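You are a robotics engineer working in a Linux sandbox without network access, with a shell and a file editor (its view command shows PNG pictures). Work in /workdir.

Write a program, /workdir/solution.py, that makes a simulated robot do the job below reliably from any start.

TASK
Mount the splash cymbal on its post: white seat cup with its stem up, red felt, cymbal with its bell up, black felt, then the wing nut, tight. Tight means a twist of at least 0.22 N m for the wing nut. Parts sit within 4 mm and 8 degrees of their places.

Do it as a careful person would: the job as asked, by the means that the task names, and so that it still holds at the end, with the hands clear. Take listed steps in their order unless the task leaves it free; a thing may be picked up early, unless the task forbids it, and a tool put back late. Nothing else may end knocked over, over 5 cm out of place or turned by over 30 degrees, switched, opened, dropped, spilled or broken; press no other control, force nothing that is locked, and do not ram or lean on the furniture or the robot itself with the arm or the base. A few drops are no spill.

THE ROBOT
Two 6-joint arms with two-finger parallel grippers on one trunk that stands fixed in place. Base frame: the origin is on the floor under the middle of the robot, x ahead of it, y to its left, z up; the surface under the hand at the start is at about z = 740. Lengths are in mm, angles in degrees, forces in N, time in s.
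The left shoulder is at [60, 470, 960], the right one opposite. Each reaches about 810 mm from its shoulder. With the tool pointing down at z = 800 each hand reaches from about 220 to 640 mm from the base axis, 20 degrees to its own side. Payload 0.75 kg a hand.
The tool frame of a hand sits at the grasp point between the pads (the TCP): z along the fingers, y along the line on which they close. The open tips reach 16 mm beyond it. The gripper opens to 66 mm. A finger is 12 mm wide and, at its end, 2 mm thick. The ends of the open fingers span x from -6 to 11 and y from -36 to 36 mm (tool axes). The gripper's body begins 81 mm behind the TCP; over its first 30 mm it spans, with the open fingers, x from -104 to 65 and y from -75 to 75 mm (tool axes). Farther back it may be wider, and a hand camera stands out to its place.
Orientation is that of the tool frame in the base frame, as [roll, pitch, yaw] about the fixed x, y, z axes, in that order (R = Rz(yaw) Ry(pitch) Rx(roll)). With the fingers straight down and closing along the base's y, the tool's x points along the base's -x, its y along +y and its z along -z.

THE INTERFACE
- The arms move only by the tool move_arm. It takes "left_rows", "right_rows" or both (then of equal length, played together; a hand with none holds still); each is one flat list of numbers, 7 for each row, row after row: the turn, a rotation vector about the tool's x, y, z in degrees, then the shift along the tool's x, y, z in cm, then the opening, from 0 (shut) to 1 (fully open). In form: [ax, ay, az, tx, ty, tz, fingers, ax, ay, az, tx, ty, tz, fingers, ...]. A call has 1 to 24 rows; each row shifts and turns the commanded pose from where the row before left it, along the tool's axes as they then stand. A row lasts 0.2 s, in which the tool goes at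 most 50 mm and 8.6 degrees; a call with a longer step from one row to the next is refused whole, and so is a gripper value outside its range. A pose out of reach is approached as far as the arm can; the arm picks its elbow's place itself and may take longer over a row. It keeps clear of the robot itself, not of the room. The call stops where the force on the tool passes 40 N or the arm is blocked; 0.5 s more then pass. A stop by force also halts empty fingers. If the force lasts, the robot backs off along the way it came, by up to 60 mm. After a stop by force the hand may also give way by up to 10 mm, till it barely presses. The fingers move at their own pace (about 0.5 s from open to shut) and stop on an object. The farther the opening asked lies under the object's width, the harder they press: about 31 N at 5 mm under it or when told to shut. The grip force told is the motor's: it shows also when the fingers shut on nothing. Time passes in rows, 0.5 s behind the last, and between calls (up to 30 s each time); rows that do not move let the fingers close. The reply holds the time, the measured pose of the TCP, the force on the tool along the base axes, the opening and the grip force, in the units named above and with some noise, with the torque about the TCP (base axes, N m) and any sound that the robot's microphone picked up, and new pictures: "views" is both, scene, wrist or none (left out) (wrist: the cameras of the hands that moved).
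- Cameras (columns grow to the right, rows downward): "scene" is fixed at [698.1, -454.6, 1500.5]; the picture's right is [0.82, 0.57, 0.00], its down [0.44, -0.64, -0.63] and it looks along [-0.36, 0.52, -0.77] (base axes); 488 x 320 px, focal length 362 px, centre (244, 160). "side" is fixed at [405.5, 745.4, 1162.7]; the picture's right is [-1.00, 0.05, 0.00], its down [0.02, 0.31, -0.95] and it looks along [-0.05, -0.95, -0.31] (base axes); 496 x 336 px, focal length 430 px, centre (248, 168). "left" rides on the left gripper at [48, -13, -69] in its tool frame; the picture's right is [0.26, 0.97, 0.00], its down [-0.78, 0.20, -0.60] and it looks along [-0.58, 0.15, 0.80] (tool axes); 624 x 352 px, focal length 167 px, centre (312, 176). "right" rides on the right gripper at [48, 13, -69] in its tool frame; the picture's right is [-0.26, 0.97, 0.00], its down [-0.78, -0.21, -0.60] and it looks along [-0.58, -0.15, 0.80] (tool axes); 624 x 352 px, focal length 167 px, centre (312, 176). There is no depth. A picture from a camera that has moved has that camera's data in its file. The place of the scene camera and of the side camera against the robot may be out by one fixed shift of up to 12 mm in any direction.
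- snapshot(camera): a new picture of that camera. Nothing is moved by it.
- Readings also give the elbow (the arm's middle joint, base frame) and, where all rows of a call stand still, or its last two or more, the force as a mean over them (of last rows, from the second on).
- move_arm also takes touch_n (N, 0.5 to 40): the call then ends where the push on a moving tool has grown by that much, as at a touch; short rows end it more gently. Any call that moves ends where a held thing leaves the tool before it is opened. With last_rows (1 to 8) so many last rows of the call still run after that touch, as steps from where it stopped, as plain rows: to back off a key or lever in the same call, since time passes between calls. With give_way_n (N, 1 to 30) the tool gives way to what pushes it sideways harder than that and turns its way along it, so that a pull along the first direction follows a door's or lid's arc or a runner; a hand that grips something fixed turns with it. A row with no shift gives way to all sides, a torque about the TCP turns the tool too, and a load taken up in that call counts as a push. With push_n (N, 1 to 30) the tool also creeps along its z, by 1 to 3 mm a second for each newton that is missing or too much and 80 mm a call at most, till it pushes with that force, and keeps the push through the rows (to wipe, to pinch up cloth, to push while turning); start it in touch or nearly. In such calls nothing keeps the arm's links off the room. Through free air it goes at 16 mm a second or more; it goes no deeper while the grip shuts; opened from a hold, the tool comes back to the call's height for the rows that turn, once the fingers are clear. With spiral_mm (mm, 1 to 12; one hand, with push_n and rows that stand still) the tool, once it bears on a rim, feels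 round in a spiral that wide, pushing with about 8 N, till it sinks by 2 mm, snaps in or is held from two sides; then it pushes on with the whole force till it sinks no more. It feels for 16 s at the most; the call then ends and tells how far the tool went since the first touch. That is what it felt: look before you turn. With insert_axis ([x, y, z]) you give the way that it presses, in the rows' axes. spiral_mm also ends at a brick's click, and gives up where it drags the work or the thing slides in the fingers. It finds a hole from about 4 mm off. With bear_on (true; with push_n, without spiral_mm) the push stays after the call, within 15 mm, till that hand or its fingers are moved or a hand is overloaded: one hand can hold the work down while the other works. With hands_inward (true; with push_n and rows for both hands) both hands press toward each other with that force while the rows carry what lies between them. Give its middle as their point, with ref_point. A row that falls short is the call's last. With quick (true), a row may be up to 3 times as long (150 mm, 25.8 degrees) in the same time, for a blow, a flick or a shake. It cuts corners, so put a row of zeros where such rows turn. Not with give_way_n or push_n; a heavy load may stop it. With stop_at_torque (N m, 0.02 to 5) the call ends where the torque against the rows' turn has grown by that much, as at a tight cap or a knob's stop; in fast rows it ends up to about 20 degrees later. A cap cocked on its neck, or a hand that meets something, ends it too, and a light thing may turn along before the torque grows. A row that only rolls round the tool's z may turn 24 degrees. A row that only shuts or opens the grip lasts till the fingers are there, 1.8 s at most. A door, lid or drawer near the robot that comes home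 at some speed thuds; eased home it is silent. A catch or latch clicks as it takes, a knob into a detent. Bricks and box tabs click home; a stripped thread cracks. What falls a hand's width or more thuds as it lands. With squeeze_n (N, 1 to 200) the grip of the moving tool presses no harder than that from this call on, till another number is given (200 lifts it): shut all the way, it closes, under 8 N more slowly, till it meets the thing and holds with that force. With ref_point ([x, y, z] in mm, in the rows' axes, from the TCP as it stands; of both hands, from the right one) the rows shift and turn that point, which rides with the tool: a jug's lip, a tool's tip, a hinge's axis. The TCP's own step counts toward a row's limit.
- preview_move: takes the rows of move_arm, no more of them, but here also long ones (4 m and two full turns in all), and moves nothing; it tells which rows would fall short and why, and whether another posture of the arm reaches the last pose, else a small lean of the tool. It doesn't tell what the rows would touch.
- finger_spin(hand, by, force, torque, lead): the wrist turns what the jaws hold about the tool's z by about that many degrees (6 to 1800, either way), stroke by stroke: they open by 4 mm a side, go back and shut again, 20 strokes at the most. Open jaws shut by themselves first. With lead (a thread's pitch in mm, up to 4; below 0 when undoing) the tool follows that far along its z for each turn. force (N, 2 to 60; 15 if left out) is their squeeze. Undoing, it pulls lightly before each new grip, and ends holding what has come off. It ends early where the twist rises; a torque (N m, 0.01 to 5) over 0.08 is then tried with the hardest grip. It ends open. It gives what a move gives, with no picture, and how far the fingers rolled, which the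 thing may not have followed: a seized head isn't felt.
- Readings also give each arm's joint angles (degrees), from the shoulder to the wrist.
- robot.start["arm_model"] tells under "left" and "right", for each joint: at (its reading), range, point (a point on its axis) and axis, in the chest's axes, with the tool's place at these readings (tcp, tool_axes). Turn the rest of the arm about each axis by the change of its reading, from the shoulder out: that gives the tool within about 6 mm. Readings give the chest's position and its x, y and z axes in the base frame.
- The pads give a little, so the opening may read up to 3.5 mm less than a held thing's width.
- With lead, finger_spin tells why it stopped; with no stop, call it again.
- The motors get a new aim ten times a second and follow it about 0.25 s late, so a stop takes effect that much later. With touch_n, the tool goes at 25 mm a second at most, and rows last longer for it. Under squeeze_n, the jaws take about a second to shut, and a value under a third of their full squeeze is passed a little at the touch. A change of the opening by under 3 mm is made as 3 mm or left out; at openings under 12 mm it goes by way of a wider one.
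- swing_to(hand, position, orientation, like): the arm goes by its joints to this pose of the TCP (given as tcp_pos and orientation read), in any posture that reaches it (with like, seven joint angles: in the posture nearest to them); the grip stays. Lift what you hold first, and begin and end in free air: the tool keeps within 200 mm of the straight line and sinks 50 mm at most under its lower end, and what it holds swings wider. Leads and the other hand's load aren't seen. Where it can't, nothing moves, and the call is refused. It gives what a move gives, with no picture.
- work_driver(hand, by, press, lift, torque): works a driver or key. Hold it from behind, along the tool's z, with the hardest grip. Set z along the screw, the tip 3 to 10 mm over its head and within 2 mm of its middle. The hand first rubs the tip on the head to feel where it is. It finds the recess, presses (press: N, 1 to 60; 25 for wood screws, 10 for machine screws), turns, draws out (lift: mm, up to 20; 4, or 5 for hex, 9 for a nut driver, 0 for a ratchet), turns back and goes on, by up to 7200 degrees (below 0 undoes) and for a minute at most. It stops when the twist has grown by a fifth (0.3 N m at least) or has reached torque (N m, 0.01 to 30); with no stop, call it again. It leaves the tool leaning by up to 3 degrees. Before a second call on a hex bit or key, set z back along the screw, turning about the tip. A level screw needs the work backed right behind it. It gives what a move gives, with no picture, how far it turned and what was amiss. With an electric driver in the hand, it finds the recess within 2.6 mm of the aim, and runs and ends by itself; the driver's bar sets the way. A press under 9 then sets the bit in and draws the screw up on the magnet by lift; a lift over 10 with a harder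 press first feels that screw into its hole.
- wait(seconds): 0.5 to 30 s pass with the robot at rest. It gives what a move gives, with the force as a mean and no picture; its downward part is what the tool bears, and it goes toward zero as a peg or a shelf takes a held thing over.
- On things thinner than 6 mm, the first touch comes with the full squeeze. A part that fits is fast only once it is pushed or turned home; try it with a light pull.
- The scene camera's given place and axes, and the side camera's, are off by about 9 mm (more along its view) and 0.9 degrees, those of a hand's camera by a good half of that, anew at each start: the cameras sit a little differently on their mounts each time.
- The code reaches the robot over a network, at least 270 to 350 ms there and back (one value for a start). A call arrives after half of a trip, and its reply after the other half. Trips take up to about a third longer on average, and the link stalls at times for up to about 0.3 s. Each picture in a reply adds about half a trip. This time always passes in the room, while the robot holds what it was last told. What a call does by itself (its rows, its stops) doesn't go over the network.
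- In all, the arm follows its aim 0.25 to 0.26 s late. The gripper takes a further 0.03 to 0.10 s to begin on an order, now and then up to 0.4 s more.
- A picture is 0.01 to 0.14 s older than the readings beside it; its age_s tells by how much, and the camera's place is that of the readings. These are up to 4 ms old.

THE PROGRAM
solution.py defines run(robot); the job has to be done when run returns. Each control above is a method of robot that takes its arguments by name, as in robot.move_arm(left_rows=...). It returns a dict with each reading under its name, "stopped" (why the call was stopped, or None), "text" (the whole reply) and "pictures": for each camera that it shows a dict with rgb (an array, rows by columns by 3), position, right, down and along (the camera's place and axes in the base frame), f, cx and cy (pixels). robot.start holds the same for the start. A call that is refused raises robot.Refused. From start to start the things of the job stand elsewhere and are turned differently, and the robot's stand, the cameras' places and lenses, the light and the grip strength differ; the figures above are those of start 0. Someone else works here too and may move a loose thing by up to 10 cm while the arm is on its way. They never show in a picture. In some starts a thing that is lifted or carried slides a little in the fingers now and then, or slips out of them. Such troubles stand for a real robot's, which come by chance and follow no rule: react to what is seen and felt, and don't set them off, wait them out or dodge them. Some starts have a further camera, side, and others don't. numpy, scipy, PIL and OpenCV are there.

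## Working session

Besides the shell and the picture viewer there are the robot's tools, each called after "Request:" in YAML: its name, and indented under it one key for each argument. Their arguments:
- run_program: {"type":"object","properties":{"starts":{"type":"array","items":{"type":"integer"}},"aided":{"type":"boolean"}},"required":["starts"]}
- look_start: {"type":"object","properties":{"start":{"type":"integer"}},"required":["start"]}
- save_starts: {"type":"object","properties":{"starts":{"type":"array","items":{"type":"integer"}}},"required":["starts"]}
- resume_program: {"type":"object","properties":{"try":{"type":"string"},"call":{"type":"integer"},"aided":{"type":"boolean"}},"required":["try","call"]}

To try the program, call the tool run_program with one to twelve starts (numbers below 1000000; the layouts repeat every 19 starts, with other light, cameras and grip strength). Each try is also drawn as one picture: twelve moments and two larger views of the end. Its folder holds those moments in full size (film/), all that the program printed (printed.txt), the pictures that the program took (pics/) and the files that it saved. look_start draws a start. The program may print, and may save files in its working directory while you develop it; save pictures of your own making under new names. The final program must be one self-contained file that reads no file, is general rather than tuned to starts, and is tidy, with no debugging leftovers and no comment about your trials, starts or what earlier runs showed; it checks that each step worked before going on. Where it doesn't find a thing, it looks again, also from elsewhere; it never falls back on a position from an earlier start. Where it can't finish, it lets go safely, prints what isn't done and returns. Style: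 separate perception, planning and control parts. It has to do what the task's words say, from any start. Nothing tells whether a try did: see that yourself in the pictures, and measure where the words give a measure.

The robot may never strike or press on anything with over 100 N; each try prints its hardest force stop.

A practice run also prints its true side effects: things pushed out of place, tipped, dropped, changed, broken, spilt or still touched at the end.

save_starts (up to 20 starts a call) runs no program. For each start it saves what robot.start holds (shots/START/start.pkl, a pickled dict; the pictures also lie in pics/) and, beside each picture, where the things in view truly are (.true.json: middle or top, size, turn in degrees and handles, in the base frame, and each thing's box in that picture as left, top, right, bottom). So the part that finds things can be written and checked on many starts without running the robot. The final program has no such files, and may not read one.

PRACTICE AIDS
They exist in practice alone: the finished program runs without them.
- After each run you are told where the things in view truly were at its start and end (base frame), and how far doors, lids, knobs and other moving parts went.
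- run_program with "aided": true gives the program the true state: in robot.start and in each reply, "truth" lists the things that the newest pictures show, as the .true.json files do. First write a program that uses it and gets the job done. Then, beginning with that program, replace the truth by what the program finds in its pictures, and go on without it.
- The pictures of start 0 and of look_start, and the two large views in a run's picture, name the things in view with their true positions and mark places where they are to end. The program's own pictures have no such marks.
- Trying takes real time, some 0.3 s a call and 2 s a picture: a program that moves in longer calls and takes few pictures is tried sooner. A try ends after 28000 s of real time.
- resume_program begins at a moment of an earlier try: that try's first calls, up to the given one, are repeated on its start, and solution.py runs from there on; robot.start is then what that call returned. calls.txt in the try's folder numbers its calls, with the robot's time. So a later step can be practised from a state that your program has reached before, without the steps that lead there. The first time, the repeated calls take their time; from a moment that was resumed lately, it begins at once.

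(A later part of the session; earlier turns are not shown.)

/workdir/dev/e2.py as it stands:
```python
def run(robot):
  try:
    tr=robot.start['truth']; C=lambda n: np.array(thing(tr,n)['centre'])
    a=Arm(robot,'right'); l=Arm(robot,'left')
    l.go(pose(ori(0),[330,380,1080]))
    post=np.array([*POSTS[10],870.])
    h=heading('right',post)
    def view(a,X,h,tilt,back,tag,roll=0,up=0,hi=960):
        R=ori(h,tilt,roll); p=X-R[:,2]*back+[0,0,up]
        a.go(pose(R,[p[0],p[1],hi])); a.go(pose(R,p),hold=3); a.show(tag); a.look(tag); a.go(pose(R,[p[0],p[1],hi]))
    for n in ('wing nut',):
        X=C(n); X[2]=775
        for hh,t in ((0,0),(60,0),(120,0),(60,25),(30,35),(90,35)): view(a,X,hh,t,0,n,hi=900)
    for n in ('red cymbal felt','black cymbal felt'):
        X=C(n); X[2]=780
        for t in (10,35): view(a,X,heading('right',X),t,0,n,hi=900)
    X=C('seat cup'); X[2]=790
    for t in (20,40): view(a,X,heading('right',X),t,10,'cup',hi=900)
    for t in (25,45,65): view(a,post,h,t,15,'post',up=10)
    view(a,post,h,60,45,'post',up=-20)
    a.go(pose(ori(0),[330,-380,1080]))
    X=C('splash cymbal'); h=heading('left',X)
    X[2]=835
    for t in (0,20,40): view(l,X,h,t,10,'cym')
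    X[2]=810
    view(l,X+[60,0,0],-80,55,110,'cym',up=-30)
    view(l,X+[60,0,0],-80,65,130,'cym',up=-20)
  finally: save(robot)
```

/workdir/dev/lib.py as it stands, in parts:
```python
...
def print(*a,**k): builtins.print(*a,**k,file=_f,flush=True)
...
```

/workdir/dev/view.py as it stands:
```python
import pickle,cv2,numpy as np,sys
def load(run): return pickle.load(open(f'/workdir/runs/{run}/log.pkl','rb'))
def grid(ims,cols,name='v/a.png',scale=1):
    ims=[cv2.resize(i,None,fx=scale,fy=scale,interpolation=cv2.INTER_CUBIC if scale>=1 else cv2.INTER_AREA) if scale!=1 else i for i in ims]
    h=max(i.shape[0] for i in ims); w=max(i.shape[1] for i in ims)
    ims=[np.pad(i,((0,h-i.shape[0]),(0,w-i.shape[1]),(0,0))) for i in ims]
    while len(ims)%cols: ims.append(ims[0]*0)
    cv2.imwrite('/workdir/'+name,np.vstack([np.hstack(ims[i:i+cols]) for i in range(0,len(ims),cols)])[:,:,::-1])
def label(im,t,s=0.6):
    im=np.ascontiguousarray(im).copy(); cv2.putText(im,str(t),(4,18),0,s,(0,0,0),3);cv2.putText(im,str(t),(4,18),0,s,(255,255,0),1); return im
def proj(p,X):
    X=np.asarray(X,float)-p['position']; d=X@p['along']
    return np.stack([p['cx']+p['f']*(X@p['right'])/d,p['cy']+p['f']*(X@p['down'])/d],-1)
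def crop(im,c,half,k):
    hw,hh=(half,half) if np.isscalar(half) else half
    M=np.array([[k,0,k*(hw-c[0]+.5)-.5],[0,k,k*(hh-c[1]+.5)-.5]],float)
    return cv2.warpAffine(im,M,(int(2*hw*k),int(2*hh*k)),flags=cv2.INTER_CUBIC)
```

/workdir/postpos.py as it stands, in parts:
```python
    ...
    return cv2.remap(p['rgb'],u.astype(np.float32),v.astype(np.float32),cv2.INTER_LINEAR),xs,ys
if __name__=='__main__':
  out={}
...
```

View /workdir/v/a.png

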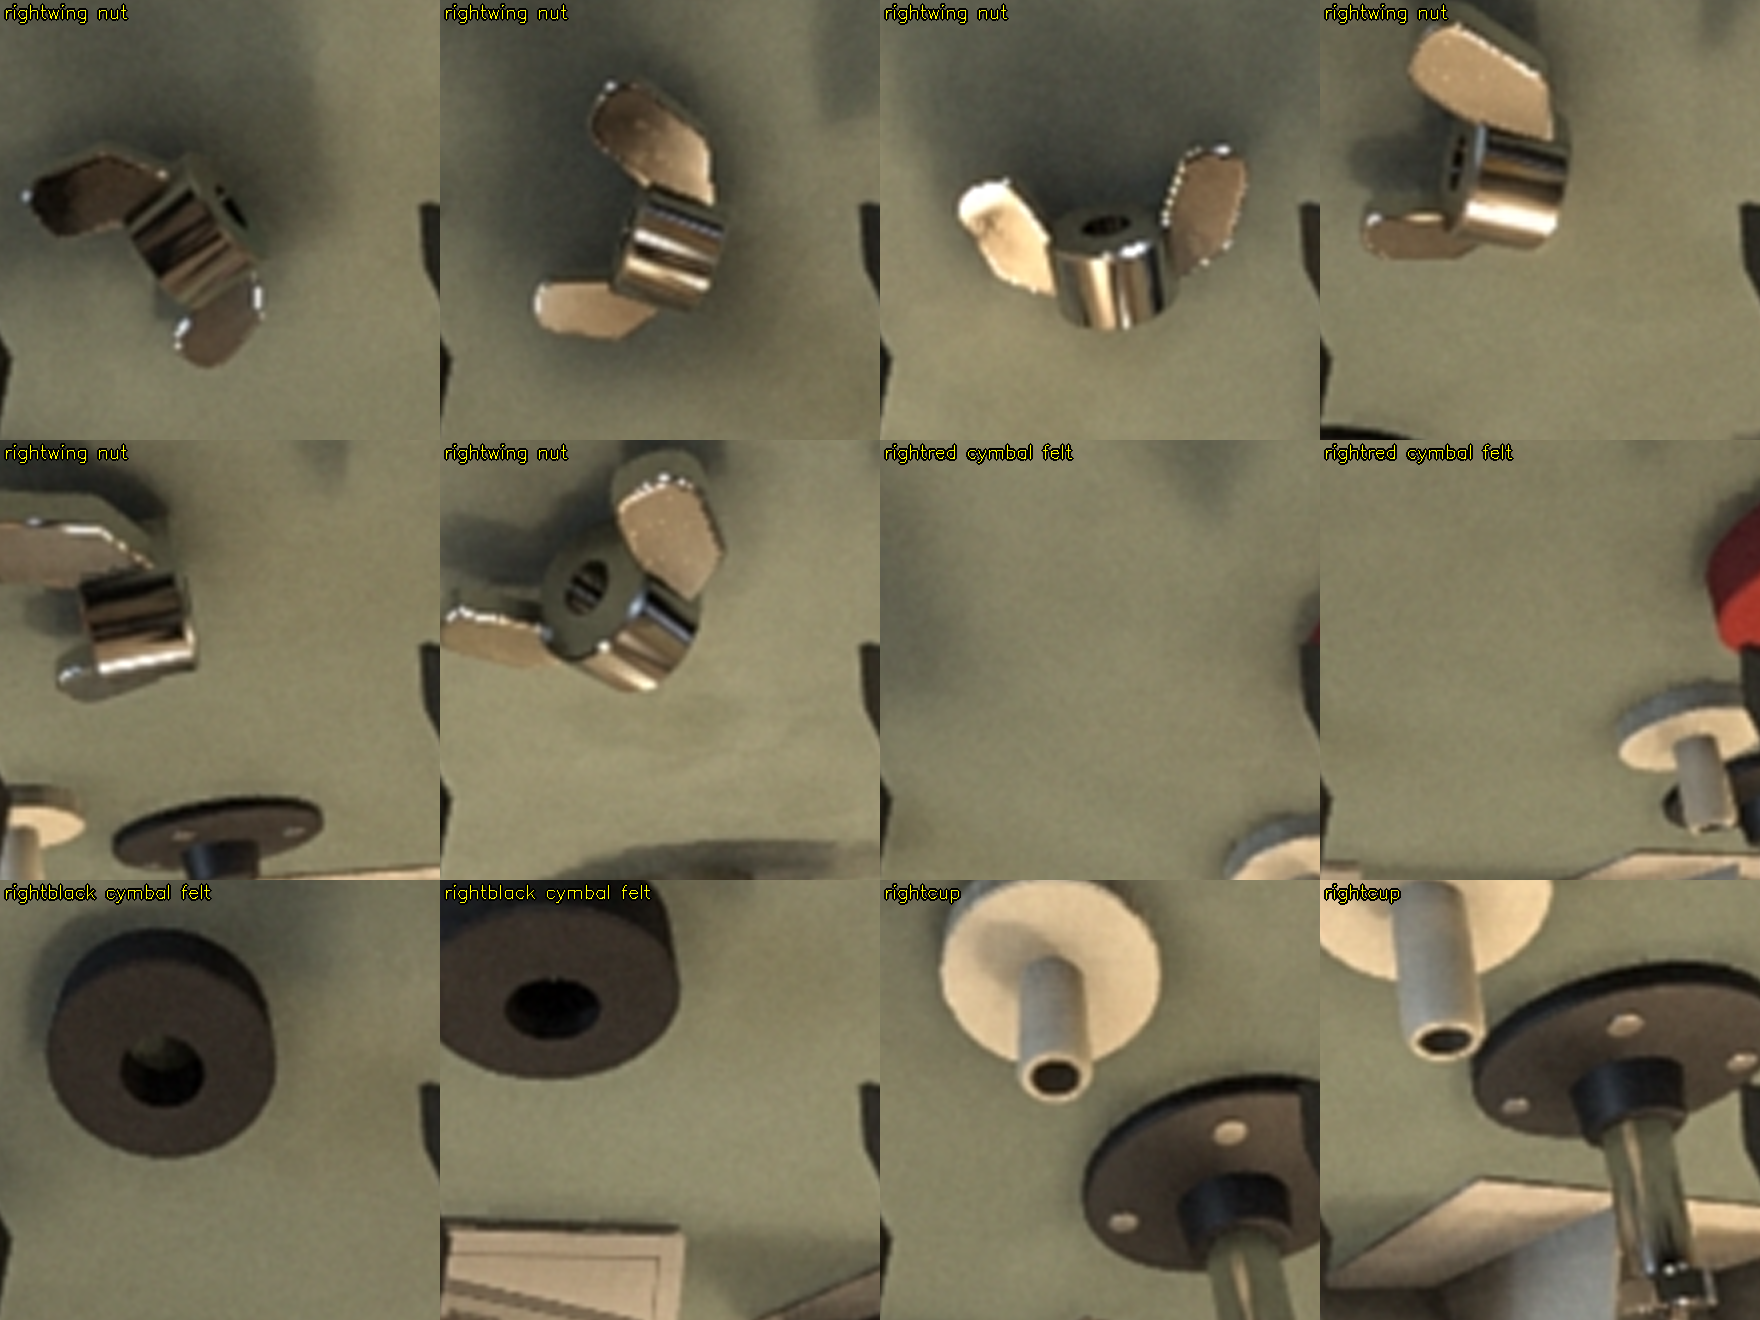

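View /workdir/v/b.png

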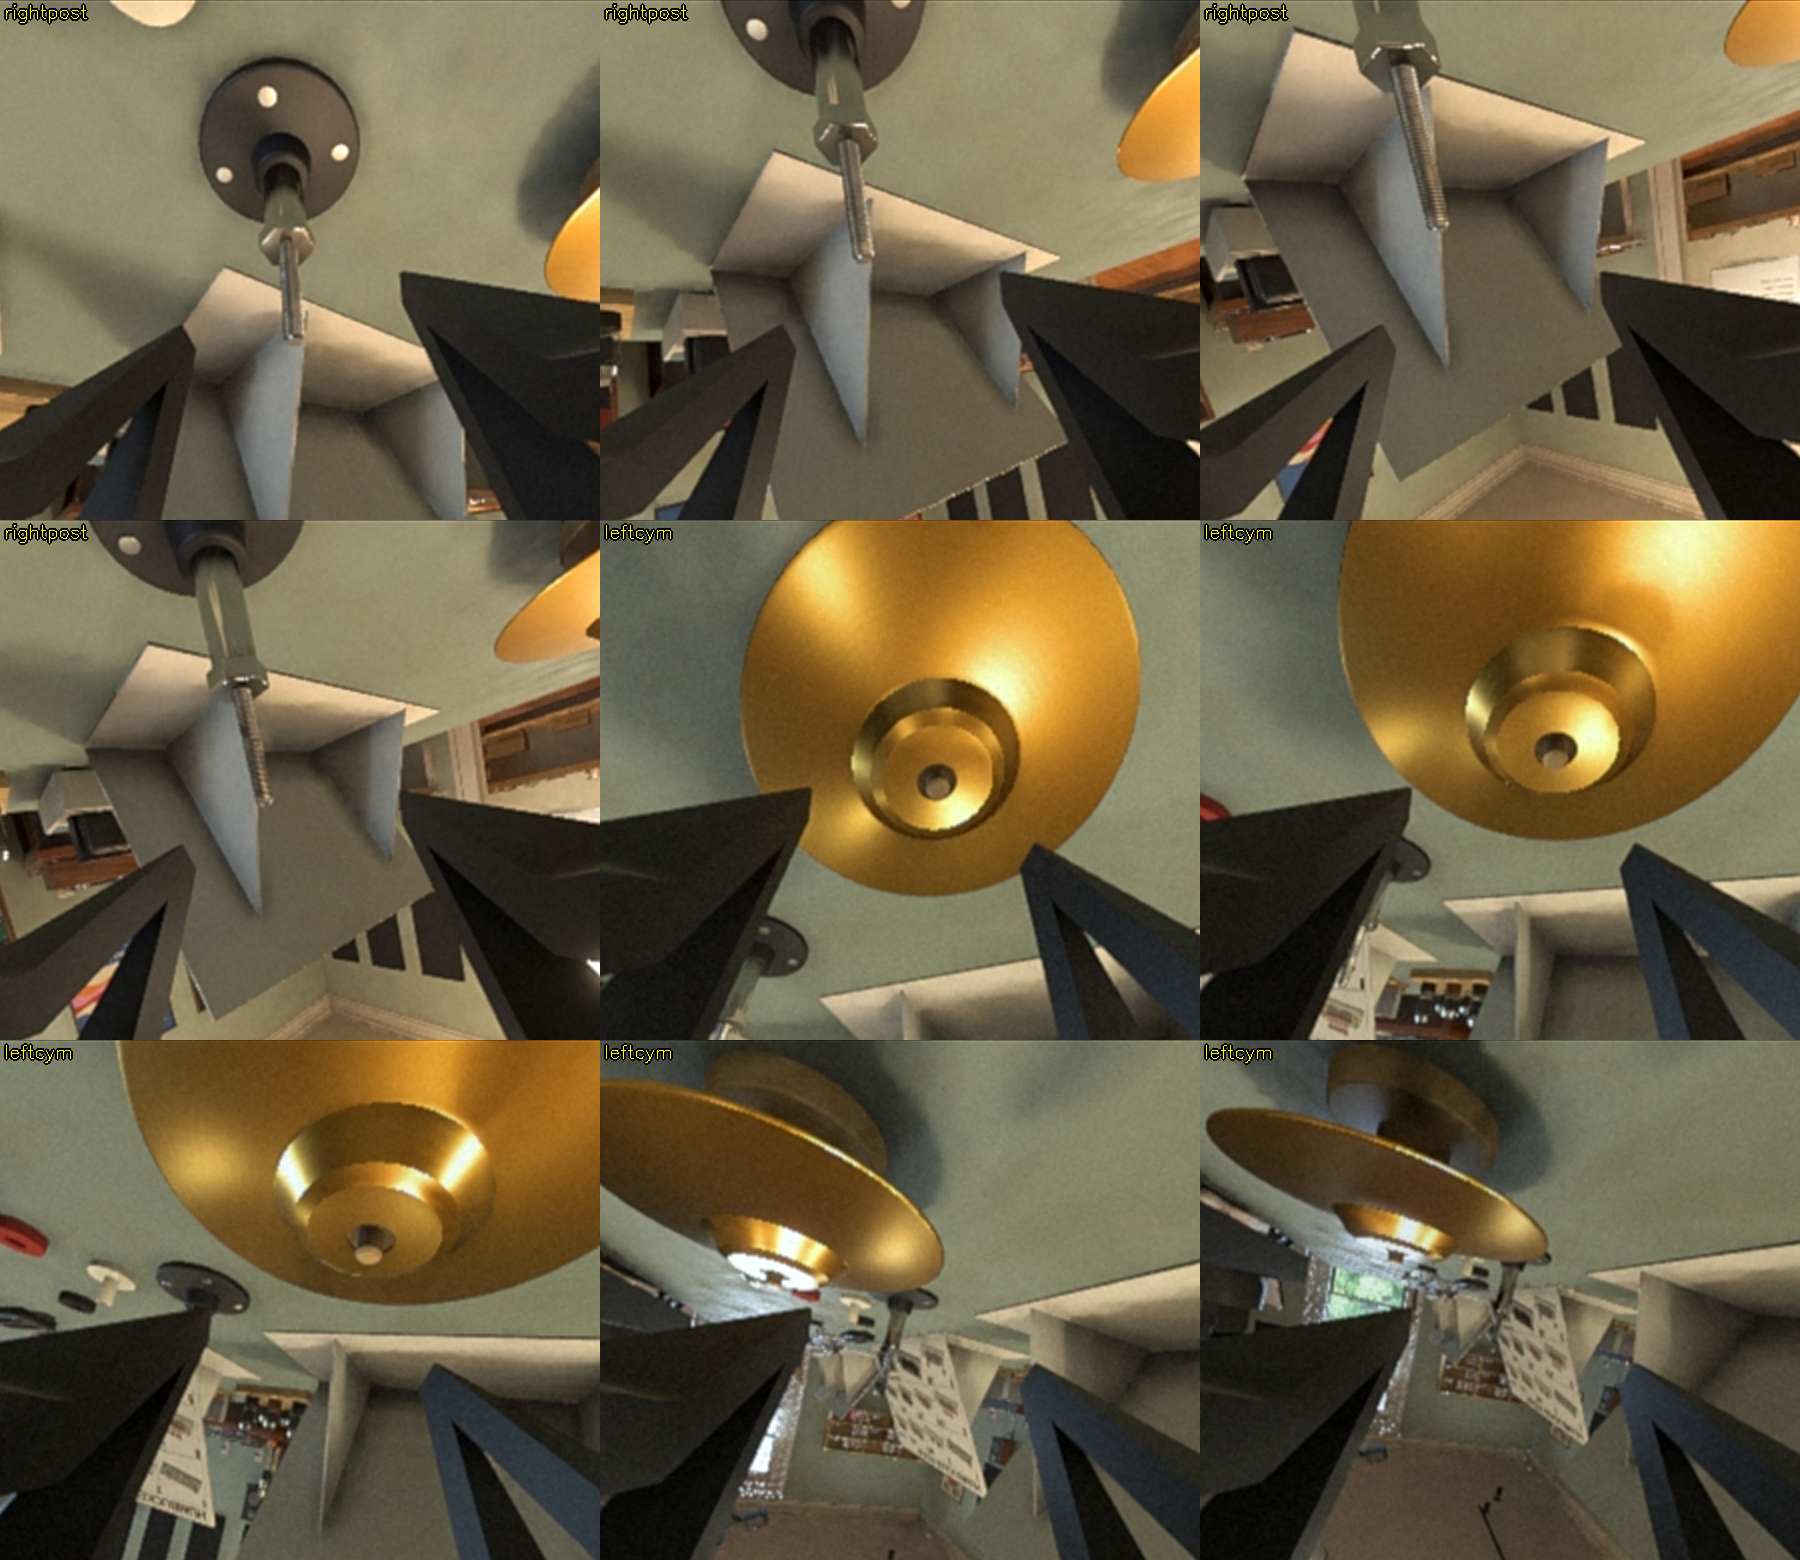

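```bash
cd /workdir; ls . dev runs; cut -c1-220 runs/004_start10/dev.txt | head -30; which gcc g++ cc; pip list 2>/dev/null | head -40
```

```text
.:
dev
pics
postpos.py
posts.json
runs
shots
solution.py
start0
survey.py
v

dev:
e1.py
e2.py
lib.py
view.py

runs:
002_start0
003_start0
003_start10
003_start6
004_start10
wing nut t 7.2 p [360.0, -23.7, 781.3] o [179.6, 0.5, -180.0] F [0.36 0.25 1.19] M [-0.09, 0.05, -0.01] open 66.1 0.1 q [56.1, 49.0, 0.0, 66.8, -0.1, 63.6, 56.1] stop None
wing nut t 15.1 p [358.6, -23.9, 782.0] o [-179.8, 0.6, -120.1] F [0.19 0.46 1.06] M [-0.09, 0.04, 0.02] open 66.1 0.0 q [56.2, 48.8, 0.0, 67.1, -0.2, 63.6, -3.6] stop None
wing nut t 23.1 p [358.5, -23.5, 782.6] o [-179.4, 0.2, -60.2] F [0.41 0.67 0.94] M [-0.11, 0.09, 0.0] open 66.1 0.1 q [56.3, 48.7, 0.0, 67.1, -0.1, 63.5, -63.5] stop None
wing nut t 31.1 p [359.2, -22.8, 782.9] o [-179.6, 25.5, -119.9] F [0.39 0.59 1.45] M [-0.12, 0.05, 0.02] open 66.1 0.1 q [55.6, 37.2, 0.0, 94.7, 4.1, 22.8, -7.9] stop None
wing nut t 38.2 p [359.9, -23.3, 781.9] o [179.9, 35.7, -150.1] F [-0.14 -0.59  1.2 ] M [-0.08, -0.02, -0.06] open 66.1 0.2 q [62.8, 37.5, 0.0, 99.0, -57.1, 22.0, 82.8] stop None
wing nut t 46.3 p [358.5, -23.1, 785.2] o [-179.5, 35.6, -89.6] F [0.36 0.66 1.01] M [0.0, 0.06, 0.08] open 66.1 0.1 q [48.0, 38.1, 0.0, 96.7, 55.0, 28.0, -88.1] stop None
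red cymbal felt t 54.0 p [438.7, -120.2, 787.3] o [179.8, 10.7, -137.4] F [0.86 0.54 1.3 ] M [-0.08, 0.12, -0.02] open 66.1 0.1 q [42.7, 38.6, 0.0, 86.8, 0.3, 44.0, -0.2] stop None
red cymbal felt t 60.5 p [437.5, -120.8, 785.5] o [179.8, 35.5, -137.4] F [0.33 0.24 0.91] M [-0.07, 0.1, -0.01] open 66.1 0.0 q [42.7, 32.3, 0.0, 108.9, 2.5, 3.4, -2.5] stop None
black cymbal felt t 67.2 p [520.0, -144.3, 787.0] o [179.7, 10.6, -144.8] F [0.8  0.42 1.21] M [-0.11, 0.1, 0.0] open 66.1 0.0 q [35.2, 47.1, 0.0, 70.1, 0.4, 52.3, -0.2] stop None
black cymbal felt t 74.0 p [520.6, -145.4, 787.9] o [179.8, 35.4, -145.2] F [0.76 0.2  0.96] M [-0.07, 0.11, 0.01] open 66.1 0.2 q [35.2, 38.2, 0.0, 95.8, -0.1, 10.7, 0.3] stop None
cup t 80.6 p [473.9, -31.7, 806.4] o [-179.9, 20.3, -133.3] F [0.92 0.48 1.12] M [-0.07, 0.12, 0.03] open 66.1 0.1 q [46.6, 47.3, 0.0, 67.4, -0.1, 44.9, -0.1] stop None
cup t 87.0 p [472.1, -32.0, 806.0] o [179.6, 40.5, -133.6] F [0.5  0.61 1.42] M [-0.11, 0.09, 0.0] open 66.1 0.0 q [46.6, 40.6, 0.0, 89.0, 1.7, 9.9, -1.6] stop None
post t 93.1 p [492.1, 29.5, 875.9] o [179.8, 23.5, -130.9] F [ 4.76  5.98 -0.5 ] M [-0.12, 0.04, -0.01] open 66.1 0.1 q [49.1, 55.7, 0.0, 38.2, 0.2, 62.6, -0.1] stop None
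post t 99.0 p [489.3, 29.6, 896.4] o [-180.0, 45.3, -130.7] F [0.64 0.64 1.35] M [-0.09, 0.09, -0.03] open 66.1 0.1 q [49.3, 40.2, 0.0, 72.1, 0.0, 22.5, -0.1] stop None
post t 105.0 p [488.5, 28.2, 894.8] o [-179.9, 65.3, -130.5] F [0.42 0.23 1.5 ] M [-0.09, 0.09, 0.01] open 66.1 0.0 q [49.3, 38.8, 0.0, 87.7, -0.4, -11.7, 0.2] stop None
post t 110.2 p [470.9, 8.9, 880.5] o [179.4, 60.4, -131.0] F [0.41 0.55 1.34] M [-0.09, 0.05, 0.01] open 66.1 0.0 q [49.2, 35.9, 0.0, 93.1, -2.4, -9.3, 2.5] stop None
cym t 120.8 p [389.0, 234.6, 851.9] o [-179.7, 0.8, 144.4] F [ 0.83 -0.41  1.73] M [0.1, 0.05, 0.0] open 66.1 0.0 q [35.4, 19.3, 0.0, 105.5, 0.4, 54.4, -0.5] stop None
cym t 127.1 p [385.6, 235.0, 850.9] o [-179.6, 20.9, 144.5] F [ 0.64 -0.41  1.58] M [0.06, 0.12, 0.01] open 66.1 0.0 q [35.7, 10.4, 0.0, 123.1, 0.7, 25.6, -0.6] stop None
cym t 133.4 p [382.1, 237.6, 850.2] o [-179.5, 40.8, 144.7] F [ 0.92 -0.42  1.8 ] M [0.08, 0.1, -0.03] open 66.1 0.0 q [35.6, 7.5, 0.0, 138.3, -2.6, -6.6, 2.8] stop None
cym t 140.4 p [433.5, 324.1, 848.9] o [179.3, 55.9, 99.5] F [0.8  0.59 1.27] M [-0.06, 0.01, -0.11] open 66.1 0.1 q [-2.8, 24.0, 0.0, 121.9, 74.7, 58.3, -139.8] stop None
cym t 146.2 p [426.5, 349.9, 849.8] o [179.6, 66.1, 99.6] F [0.16 0.25 0.88] M [-0.07, 0.06, -0.07] open 66.1 0.1 q [-10.1, 28.7, 0.0, 122.7, 78.0, 69.1, -149.5] stop Nonewhich: no gcc in (/usr/local/sbin:/usr/local/bin:/usr/sbin:/usr/bin:/sbin:/bin)
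which: no g++ in (/usr/local/sbin:/usr/local/bin:/usr/sbin:/usr/bin:/sbin:/bin)
which: no cc in (/usr/local/sbin:/usr/local/bin:/usr/sbin:/usr/bin:/sbin:/bin)
```

```bash
cd /workdir/dev; cat > fit.py <<'E'
import numpy as np, cv2, pickle
from scipy.spatial.transform import Rotation as Rot
from scipy.optimize import least_squares
np.set_printoptions(precision=2,suppress=True,linewidth=200)
def rot(v): return Rot.from_rotvec(np.asarray(v,float),degrees=True).as_matrix()
def rv(R): return Rot.from_matrix(R).as_rotvec(degrees=True)
def pose(R=np.eye(3),p=(0,0,0)):
    T=np.eye(4); T[:3,:3]=R; T[:3,3]=p; return T
def inv(T): return pose(T[:3,:3].T,-T[:3,:3].T@T[:3,3])
def meas(r,s): return pose(Rot.from_euler('xyz',r[s+'_orientation'],degrees=True).as_matrix(),r[s+'_tcp_pos'])
def camT(p): 
    R=np.stack([p['right'],p['down'],p['along']],1); u,_,v=np.linalg.svd(R); return pose(u@v,p['position'])
def project(p,T,X):
    Y=(X-T[:3,3])@T[:3,:3]; return np.stack([p['cx']-.5+p['f']*Y[...,0]/Y[...,2],p['cy']-.5+p['f']*Y[...,1]/Y[...,2]],-1),Y[...,2]
def sample(img,uv):
    return cv2.remap(img,uv[...,0].astype(np.float32),uv[...,1].astype(np.float32),cv2.INTER_CUBIC,borderMode=cv2.BORDER_REPLICATE)
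def hidden(X,eye,solids):
    d=eye-X; out=np.zeros(len(X),bool)
    for r,z0,z1 in solids:
        with np.errstate(all='ignore'):
            ta=(z0+.05-X[:,2])/d[:,2]; tb=(z1-.05-X[:,2])/d[:,2]
        lo=np.clip(np.minimum(ta,tb),0,1); hi=np.clip(np.maximum(ta,tb),0,1)
        t=np.clip(-(X[:,:2]*d[:,:2]).sum(1)/(d[:,:2]**2).sum(1),lo,hi)
        out|=(hi>lo)&(np.linalg.norm(X[:,:2]+t[:,None]*d[:,:2],axis=1)<r-.02)
    return out
def circle(r,z,eye,solids,n=48):
    a=np.arange(n)*2*np.pi/n; U=np.stack([np.cos(a),np.sin(a),0*a],1); X=U*r+[0,0,z]
    k=~hidden(X,eye,solids); return U[k],np.stack([-U[k,1],U[k,0],0*U[k,0]],1)
def normals(p,T,X,Tn):
    uv,d=project(p,T,X); t=project(p,T,X+.01*Tn)[0]-uv; t/=np.linalg.norm(t,axis=1,keepdims=True)+1e-12
    return uv,np.stack([-t[:,1],t[:,0]],1),d
def edges(img,uv,n,reach):
    s=np.arange(-reach-1,reach+1.01,.25)
    t=np.stack([-n[:,1],n[:,0]],1)
    P=sum(sample(img,uv[:,None]+s[None,:,None]*n[:,None]+k*t[:,None]) for k in (-.7,0,.7))/3
    P=P.reshape(len(uv),len(s),-1)
    g=np.linalg.norm(P[:,6:]-P[:,:-6],axis=2); s=s[3:-3]
    peak=(g[:,1:-1]>=g[:,:-2])&(g[:,1:-1]>g[:,2:])
    i=np.argmax(peak*g[:,1:-1]*np.exp(-.5*(s[1:-1]/reach)**2),1)+1; k=np.arange(len(uv))
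    a,b,c=g[k,i-1],g[k,i],g[k,i+1]
    return s[i]+.125*(a-c)/np.minimum(a-2*b+c,-1e-6), b*peak.any(1)
def finger_mask(pics):
    m=np.max([cv2.blur(p['rgb'],(3,3)).max(2) for p in pics],0) if 0 else np.percentile([cv2.blur(p['rgb'],(3,3))[:,:,1] for p in pics],75,axis=0)
    m=(m<62).astype(np.uint8); m[:120]=0
    m=np.maximum.accumulate(m,0)
    return cv2.dilate(m,np.ones((7,7)))>0
E
cat > cal1.py <<'E'
from fit import *
from view import load,grid,label,crop
import sys
P=dict(fr=18.5,fh=7,cr=19,cz=6,sr=5.7,sh=4.2,br=44,bz=6,nr=13,nz=22,kz=1.,b1=30,b1z=9.5,b3=18,b3z=20,scr=32)
def shapes(P):
    felt=([(P['fr'],0,12)],[(P['fr'],0),(P['fr'],12),(P['fh'],12)])
    return {'red cymbal felt':felt,'black cymbal felt':felt,
     'seat cup':([(P['cr'],0,P['cz']),(P['sr'],0,32)],[(P['cr'],P['cz']),(P['sh'],32)]),
     'splash cymbal':([],[(76,44+P['kz'])]),
     'post':([(P['br'],0,P['bz']),(P['nr'],0,P['nz']),(11,0,76)],[(P['br'],0),(P['br'],P['bz'])])}
def pts(e,T,pos,P,mask):
    out=[]; p=e['pic']
    for n,(sol,cs) in shapes(P).items():
        for ci,(r,z) in enumerate(cs):
            eye=T[:3,3]-pos[n]
            U,Tn=circle(r,z,eye,sol,n=int(np.clip(r*2,16,96)))
            if n=='post':
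                front=(U[:,:2]@eye[:2]>r)
                k=front if z==0 else ~front
                U,Tn=U[k],Tn[k]
            if not len(U): continue
            X=U*r+[0,0,z]+pos[n]
            uv,nn,d=normals(p,T,X,Tn)
            ok=(d>20)&(uv[:,0]>4)&(uv[:,0]<619)&(uv[:,1]>4)&(uv[:,1]<347)
            ok[ok]&=~mask[uv[ok,1].astype(int),uv[ok,0].astype(int)]
            for m,(s2,_) in shapes(P).items():
                if m!=n: ok&=~hidden(X-pos[m],T[:3,3]-pos[m],s2+[(76,44,46)]*(m=='splash cymbal')+[(4,0,130)]*(m=='post'))
            if ok.sum()>3: out.append(dict(n=n,ci=ci,U=U[ok],X=X[ok],uv=uv[ok],nn=nn[ok]))
    return out
def feats(rgb):
    I=cv2.GaussianBlur(rgb.astype(np.float32),(0,0),1.0); L=np.log(I+10)
    return {'red cymbal felt':L[...,0]-L[...,1],'black cymbal felt':-L[...,1],'post':-L[...,1],'seat cup':2*L[...,0],'splash cymbal':L[...,0]*2-L[...,1]*.5-L[...,2]*.7}
def coarse(e,T,pos,P,mask,R=16):
    F=feats(e['pic']['rgb']); obs=[]
    C=pts(e,T,pos,P,mask)
    for n in F:
        cs=[c for c in C if c['n']==n and (c['ci']<2 and n!='seat cup' or c['ci']==0)]
        if not cs: continue
        uv=np.vstack([c['uv'] for c in cs]); nn=np.vstack([c['nn'] for c in cs]); X=np.vstack([c['X'] for c in cs])
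        if len(uv)<25: continue
        S=np.stack(np.meshgrid(np.arange(-R,R+1),np.arange(-R,R+1)),-1).reshape(-1,2)
        w=2 if n!='splash cymbal' else 3
        g=sample(F[n],uv[None]+S[:,None]-w*nn[None])-sample(F[n],uv[None]+S[:,None]+w*nn[None])
        sc=np.clip(g,-.4,.4).mean(1); i=sc.argmax()
        if sc[i]>.2: obs.append((X.mean(0),project(e['pic'],T,X.mean(0))[0]+S[i]))
    return obs
def move(T,x): return pose(rot(x[:3])@T[:3,:3],T[:3,3]+x[3:])
def measure(e,T,pos,P,mask,reach):
    C=pts(e,T,pos,P,mask); img=e['pic']['rgb'].astype(np.float32); out=[]
    for c in C:
        o,g=edges(img,c['uv'],c['nn'],reach); k=g>18
        if k.sum()>3: out.append(dict(n=c['n'],ci=c['ci'],U=c['U'][k],X=c['X'][k],nn=c['nn'][k],q=(c['uv']+o[:,None]*c['nn'])[k]))
    return out
def fitcam(e,pos,P,mask,T=None,reaches=(4,3,2,1.5)):
    T0=camT(e['pic'])
    if T is None:
        obs=coarse(e,T0,pos,P,mask)
        if len(obs)<3: return None
        X=np.array([o[0] for o in obs]); q=np.array([o[1] for o in obs])
        x=least_squares(lambda x:np.r_[(project(e['pic'],move(T0,x),X)[0]-q).ravel(),x[:3]/4,x[3:]/8],np.zeros(6),loss='soft_l1').x
        T=move(T0,x)
    for reach in reaches:
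        M=measure(e,T,pos,P,mask,reach)
        if not M: return None
        X,nn,q=[np.vstack([m[k] for m in M]) for k in ('X','nn','q')]
        s=least_squares(lambda x:((project(e['pic'],move(T,x),X)[0]-q)*nn).sum(1),np.zeros(6),loss='cauchy',f_scale=reach/4)
        T=move(T,s.x)
    return T,M,np.median(abs(s.fun))
if __name__=='__main__':
  POSTS={0:(509,-68),6:(502,-35),10:(496,37)}
  res={}
  for st in (0,6,10):
    D=load(f'003_start{st}'); L=D['log']
    pos={t['name']:np.array([*t['centre'][:2],740.]) for t in D['start']['truth']}; pos['post']=np.array([*POSTS[st],740.])
    masks={s:finger_mask([e['pic'] for e in L if e['side']==s]) for s in ('left','right')}
    for e in L:
        e['fit']=fitcam(e,pos,P,masks[e['side']])
    print(st,[round(e['fit'][2],2) if e['fit'] else None for e in L])
    res[st]=(L,pos,masks,D['start'])
  pickle.dump(res,open('/workdir/v/cal1.pkl','wb'))
E
time python3 cal1.py
```

```text
0 [np.float64(0.17), None, np.float64(0.26), np.float64(0.21), np.float64(0.19), np.float64(0.19), np.float64(0.21), np.float64(0.25), np.float64(0.39), np.float64(0.29), np.float64(0.24), None, None, np.float64(0.26), np.float64(0.29), None, np.float64(0.45), np.float64(0.22), np.float64(0.24), None, np.float64(0.22), None, np.float64(0.21), None, np.float64(0.55), np.float64(0.32), np.float64(0.44), np.float64(0.26), None, np.float64(0.28), np.float64(0.25), np.float64(0.5), np.float64(0.27), np.float64(0.27), None, np.float64(0.22), np.float64(0.43), np.float64(0.24), np.float64(0.47), np.float64(0.23), None, np.float64(0.4), np.float64(0.26), np.float64(0.24), np.float64(0.25), np.float64(0.39)]
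6 [np.float64(0.2), None, np.float64(0.31), np.float64(0.3), np.float64(0.21), np.float64(0.26), np.float64(0.23), np.float64(0.31), None, np.float64(0.26), np.float64(0.28), None, np.float64(0.26), np.float64(0.23), np.float64(0.23), None, None, np.float64(0.22), np.float64(0.21), None, np.float64(0.24), np.float64(0.23), np.float64(0.25), np.float64(0.2), np.float64(0.19), np.float64(0.21), np.float64(0.2), np.float64(0.29), None, np.float64(0.25), np.float64(0.22), np.float64(0.23), np.float64(0.23), np.float64(0.22), None, np.float64(0.24), np.float64(0.2), np.float64(0.19), np.float64(0.24), np.float64(0.22), None, np.float64(0.45), None, np.float64(0.21), np.float64(0.26), np.float64(0.16)]
10 [np.float64(0.2), None, np.float64(0.34), np.float64(0.33), np.float64(0.29), np.float64(0.22), np.float64(0.28), np.float64(0.3), np.float64(0.31), np.float64(0.25), np.float64(0.24), None, np.float64(0.22), np.float64(0.27), np.float64(0.22), None, None, np.float64(0.23), np.float64(0.24), None, np.float64(0.27), np.float64(0.24), np.float64(0.24), np.float64(0.26), np.float64(0.25), np.float64(0.24), None, np.float64(0.36), None, np.float64(0.36), np.float64(0.3), np.float64(0.27), np.float64(0.25), np.float64(0.36), None, np.float64(0.24), None, np.float64(0.25), None, np.float64(0.33), None, np.float64(0.32), np.float64(0.35), np.float64(0.42), np.float64(0.28), np.float64(0.22)]
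real	0m8.982s
user	0m8.189s
sys	0m0.724s
```

```bash
cd /workdir/dev; cat > cal2.py <<'E'
from cal1 import *
from scipy.sparse import lil_matrix
res=pickle.load(open('/workdir/v/cal1.pkl','rb'))
keys=['fr','fh','cr','cz','sh','br','bz','kz']
for st,(L,pos,masks,start) in res.items():
    P1=dict(P); E=[e for e in L if e['fit']]; names=list(shapes(P)); pos0={k:v.copy() for k,v in pos.items()}
    Ts=[e['fit'][0] for e in E]
    for reach in (3,2,1.5):
        Ms=[measure(e,T,pos,P1,masks[e['side']],reach) for e,T in zip(E,Ts)]
        ng=len(keys)+2*len(names)
        def unpack(x):
            Q=dict(P1); Q.update({k:P1[k]+x[i] for i,k in enumerate(keys)})
            ps={n:pos[n]+[*x[len(keys)+2*i:len(keys)+2*i+2],0] for i,n in enumerate(names)}
            return Q,ps,[move(T,x[ng+6*i:ng+6*i+6]) for i,T in enumerate(Ts)]
        def f(x):
            Q,ps,T2=unpack(x); S=shapes(Q); out=[]
            for e,T,M in zip(E,T2,Ms):
                X=np.vstack([m['U']*S[m['n']][1][m['ci']][0]+[0,0,S[m['n']][1][m['ci']][1]]+ps[m['n']] for m in M])
                out.append(((project(e['pic'],T,X)[0]-np.vstack([m['q'] for m in M]))*np.vstack([m['nn'] for m in M])).sum(1))
            out+=[(ps[n]-pos0[n])[:2]*(1 if n!='post' else 0.001) for n in names]
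            return np.concatenate(out)
        x=np.zeros(ng+6*len(E))
        cnt=np.cumsum([0]+[sum(len(m['U']) for m in M) for M in Ms])
        for it in range(5):
            r=f(x); J=np.zeros((len(r),len(x)))
            for i in range(ng):
                y=x.copy(); y[i]+=1e-3; J[:,i]=(f(y)-r)*1e3
            for k in range(6):
                y=x.copy(); y[ng+k::6]+=1e-3; d=(f(y)-r)*1e3
                for i in range(len(E)): J[cnt[i]:cnt[i+1],ng+6*i+k]=d[cnt[i]:cnt[i+1]]
            w=1/(1+(r/(reach/4))**2); w[cnt[-1]:]=1
            H=J.T@(J*w[:,None]); x-=np.linalg.solve(H+1e-6*np.eye(len(x)),J.T@(w*r))
        P1,pos,Ts=unpack(x)
    print(st,{k:round(P1[k],2) for k in keys},'med',np.median(abs(r)))
    print({n:(pos[n]-pos0[n])[:2] for n in names},pos['post'])
    C=np.linalg.inv(H+1e-6*np.eye(len(x)))*.3**2
    for i,(e,T,M) in enumerate(zip(E,Ts,Ms)):
        e['T']=T; e['M']=M; e['H']=H[ng+6*i:ng+6*i+6,ng+6*i:ng+6*i+6]/.3**2; e['med']=np.median(abs(r[cnt[i]:cnt[i+1]]))
    res[st]=(E,pos,masks,start)
    if st==6:
      for e in E:
        T0=camT(e['pic']); tool=meas(e['r'],e['side']); Tt=e['T']@inv(T0)@tool; D=inv(tool)@Tt
        print(e['side'][0],e['tag'],'tool rot',rv(D[:3,:3]),'sh',D[:3,3],'world',rv(Tt[:3,:3]@tool[:3,:3].T),Tt[:3,3]-tool[:3,3],'sd',np.sqrt(np.diag(np.linalg.inv(e['H'])))[[0,3]],round(e['med'],2))
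pickle.dump(res,open('/workdir/v/cal2.pkl','wb'))
E
time python3 cal2.py
```

```text
0 {'fr': np.float64(18.77), 'fh': np.float64(6.85), 'cr': np.float64(19.98), 'cz': np.float64(7.33), 'sh': np.float64(4.02), 'br': np.float64(43.88), 'bz': np.float64(-0.08), 'kz': np.float64(1.23)} med 0.1845967187790878
{'red cymbal felt': array([ 0.77, -0.24]), 'black cymbal felt': array([-0.54, -0.35]), 'seat cup': array([-0.36,  0.25]), 'splash cymbal': array([0.13, 0.35]), 'post': array([2.42, 8.22])} [511.42 -59.78 740.  ]
6 {'fr': np.float64(18.74), 'fh': np.float64(6.84), 'cr': np.float64(20.13), 'cz': np.float64(7.66), 'sh': np.float64(3.57), 'br': np.float64(40.68), 'bz': np.float64(5.1), 'kz': np.float64(1.5)} med 0.17982410989312256
{'red cymbal felt': array([ 0.68, -0.84]), 'black cymbal felt': array([-0.51,  0.41]), 'seat cup': array([ 0.09, -0.35]), 'splash cymbal': array([-0.26,  0.77]), 'post': array([ 5.23, -8.33])} [507.23 -43.33 740.  ]
r start tool rot [-0.97 -1.32 -2.43] sh [ 9.96  9.54 -9.36] world [ 0.98 -1.3   2.43] [-9.91  9.61  9.34] sd [0.09 1.53] 0.18
r 1 tool rot [-1.82 -1.08 -2.93] sh [11.1   6.57 -9.32] world [ 0.49 -2.19  2.83] [-10.01   8.88   8.62] sd [0.11 1.04] 0.22
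r 2 tool rot [-0.51 -1.17 -2.92] sh [ 5.77  7.21 -8.89] world [ 0.02 -2.04  2.44] [-8.39  3.57  9.01] sd [0.08 1.  ] 0.21
r 3 tool rot [-1.57 -0.08 -2.82] sh [ 8.31 10.01 -9.81] world [ 0.36 -1.09  3.02] [-9.69  9.39  9.13] sd [0.06 0.57] 0.18
r 4 tool rot [-0.74 -1.78 -2.96] sh [ 7.39  7.42 -8.95] world [ 0.46 -2.19  2.73] [-10.82   3.69   7.69] sd [0.09 0.9 ] 0.15
r 5 tool rot [ 0.82 -0.4  -2.91] sh [ 2.38  4.48 -9.08] world [-0.62 -2.26  1.96] [-7.09 -4.55  6.09] sd [0.06 0.53] 0.19
r 6 tool rot [ 0.64 -0.4  -3.03] sh [ 3.01  2.97 -9.75] world [-0.73 -1.94  2.33] [-6.45 -5.84  6.1 ] sd [0.13 0.65] 0.23
r 8 tool rot [-0.04 -1.18 -2.95] sh [ 3.89  5.86 -9.15] world [ 0.03 -1.1   2.98] [-8.52  2.03  7.52] sd [0.04 0.52] 0.16
r 9 tool rot [-0.53 -1.64 -2.88] sh [ 6.8   7.15 -9.26] world [ 0.5  -1.48  2.97] [-10.29   4.24   7.69] sd [0.06 0.68] 0.15
r 11 tool rot [-0.16 -1.2  -3.04] sh [  3.36   6.69 -10.  ] world [-0.23 -1.55  2.86] [-10.02   1.05   7.38] sd [0.04 0.35] 0.15
r 12 tool rot [-0.57 -1.45 -2.86] sh [ 5.85  8.3  -8.81] world [ 0.68 -1.37  2.88] [-10.29   3.95   7.7 ] sd [0.05 0.42] 0.17
r 13 tool rot [-0.83 -1.66 -2.94] sh [ 7.67  8.46 -7.5 ] world [ 0.97 -2.12  2.58] [-10.29   4.17   7.96] sd [0.04 0.37] 0.16
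r 16 tool rot [-0.74 -1.43 -3.  ] sh [ 5.24  9.56 -9.96] world [ 0.12 -1.94  2.8 ] [-12.58   3.1    7.08] sd [0.04 0.37] 0.16
r 17 tool rot [-1.28 -1.48 -2.8 ] sh [ 9.41  6.99 -8.02] world [ 0.99 -1.79  2.73] [-9.64  6.73  7.97] sd [0.05 0.64] 0.17
r 19 tool rot [-1.41 -1.37 -3.  ] sh [ 9.62  6.97 -8.56] world [ 0.69 -2.16  2.78] [-10.4    6.14   8.27] sd [0.04 0.49] 0.18
r 20 tool rot [ 0.98 -0.94 -2.79] sh [ 1.05  6.56 -7.89] world [ 0.58 -1.48  2.67] [-7.38 -1.65  7.02] sd [0.06 0.68] 0.14
r 21 tool rot [ 0.84 -0.15 -2.93] sh [ 2.51  2.   -9.54] world [-0.33 -1.63  2.56] [-3.45 -5.64  7.59] sd [0.07 0.75] 0.17
l start tool rot [ 0.14  0.37 -1.71] sh [-10.2    6.94  -5.55] world [-0.13  0.35  1.71] [10.27  6.84  5.56] sd [0.06 0.57] 0.18
l 0 tool rot [ 0.16  0.49 -1.7 ] sh [-0.82  5.15 -8.72] world [-0.15  0.53  1.68] [0.99 5.28 8.63] sd [0.08 0.66] 0.18
l 1 tool rot [-0.29 -0.19 -1.61] sh [  1.71   4.15 -10.03] world [-0.07  0.18  1.64] [-5.06  5.09  8.32] sd [0.06 0.46] 0.15
l 2 tool rot [-0.31 -0.39 -2.18] sh [-0.31  4.99 -8.78] world [-1.27  0.09  1.84] [0.56 2.98 9.64] sd [0.06 0.39] 0.18
l 3 tool rot [ 1.69 -3.15 -2.51] sh [ 5.51  8.19 -0.61] world [-1.51  3.39  2.31] [ 9.84 -0.59  0.83] sd [0.09 0.39] 0.3
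l 5 tool rot [ 0.4  -0.6  -2.03] sh [ 0.73  5.91 -9.32] world [-1.08  0.5   1.8 ] [3.03 5.72 8.97] sd [0.1  0.74] 0.18
l 6 tool rot [-1.2   0.03 -1.69] sh [ -3.83  -0.16 -10.3 ] world [-0.42 -0.85  1.85] [-2.04 -1.76 10.66] sd [0.1 1. ] 0.19
l 7 tool rot [-0.12  0.84 -2.22] sh [-2.37  5.28 -8.49] world [-0.6   1.09  2.03] [-0.52  6.32  8.08] sd [0.08 0.64] 0.18
l 8 tool rot [-0.25  0.02 -1.78] sh [ 0.49  3.53 -9.91] world [-0.19  0.51  1.71] [-3.26  5.77  8.19] sd [0.05 0.43] 0.17
l 9 tool rot [-0.35 -0.72 -1.81] sh [ 0.72  2.71 -9.1 ] world [-0.87 -0.24  1.76] [0.56 3.51 8.83] sd [0.11 0.8 ] 0.17
l 11 tool rot [-0.15  0.15 -1.7 ] sh [ 0.38  4.29 -9.79] world [-0.06  0.38  1.67] [-1.59  5.56  9.  ] sd [0.05 0.5 ] 0.18
l 12 tool rot [ 0.04  0.72 -1.98] sh [-1.93  5.42 -8.82] world [-0.57  0.84  1.84] [-0.72  6.17  8.51] sd [0.08 0.65] 0.18
l 13 tool rot [-0.98 -0.63 -2.1 ] sh [-1.43  3.76 -9.86] world [-1.63  0.54  1.68] [-0.63  3.13 10.17] sd [0.16 0.81] 0.19
l 14 tool rot [-0.03  1.08 -2.81] sh [-4.51  6.54 -7.4 ] world [-1.07  1.99  1.99] [1.59 8.91 6.  ] sd [0.11 0.78] 0.2
l 15 tool rot [-0.22 -0.01 -1.88] sh [-0.14  2.92 -9.71] world [-0.24  0.55  1.79] [-1.59  5.78  8.18] sd [0.04 0.37] 0.17
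l 17 tool rot [-0.71  4.03 -2.24] sh [-11.16   3.24  -8.61] world [0.95 4.05 2.11] [ 9.79  2.2  10.42] sd [0.09 0.54] 0.29
l 19 tool rot [-0.21 -0.88 -2.1 ] sh [ 1.01  5.24 -9.26] world [-1.37  0.53  1.76] [2.95 4.31 9.32] sd [0.1  0.79] 0.16
l 20 tool rot [ 2.4   1.32 -2.87] sh [-4.56 13.57  3.74] world [-0.69  3.29  2.11] [14.11  3.55 -2.73] sd [0.11 0.52] 0.2
l 21 tool rot [-0.26  0.19 -2.15] sh [-1.56  4.92 -9.33] world [-0.92  0.82  1.79] [-4.44  7.36  6.3 ] sd [0.07 0.69] 0.18
10 {'fr': np.float64(18.54), 'fh': np.float64(6.59), 'cr': np.float64(20.13), 'cz': np.float64(7.58), 'sh': np.float64(3.28), 'br': np.float64(47.02), 'bz': np.float64(2.25), 'kz': np.float64(0.39)} med 0.16725230178974135
{'red cymbal felt': array([ 0.03, -0.4 ]), 'black cymbal felt': array([-0.02, -0.56]), 'seat cup': array([0.31, 0.12]), 'splash cymbal': array([-0.31,  0.84]), 'post': array([ 0.96, -0.32])} [496.96  36.68 740.  ]
real	0m6.581s
user	0m10.625s
sys	0m0.264s
```

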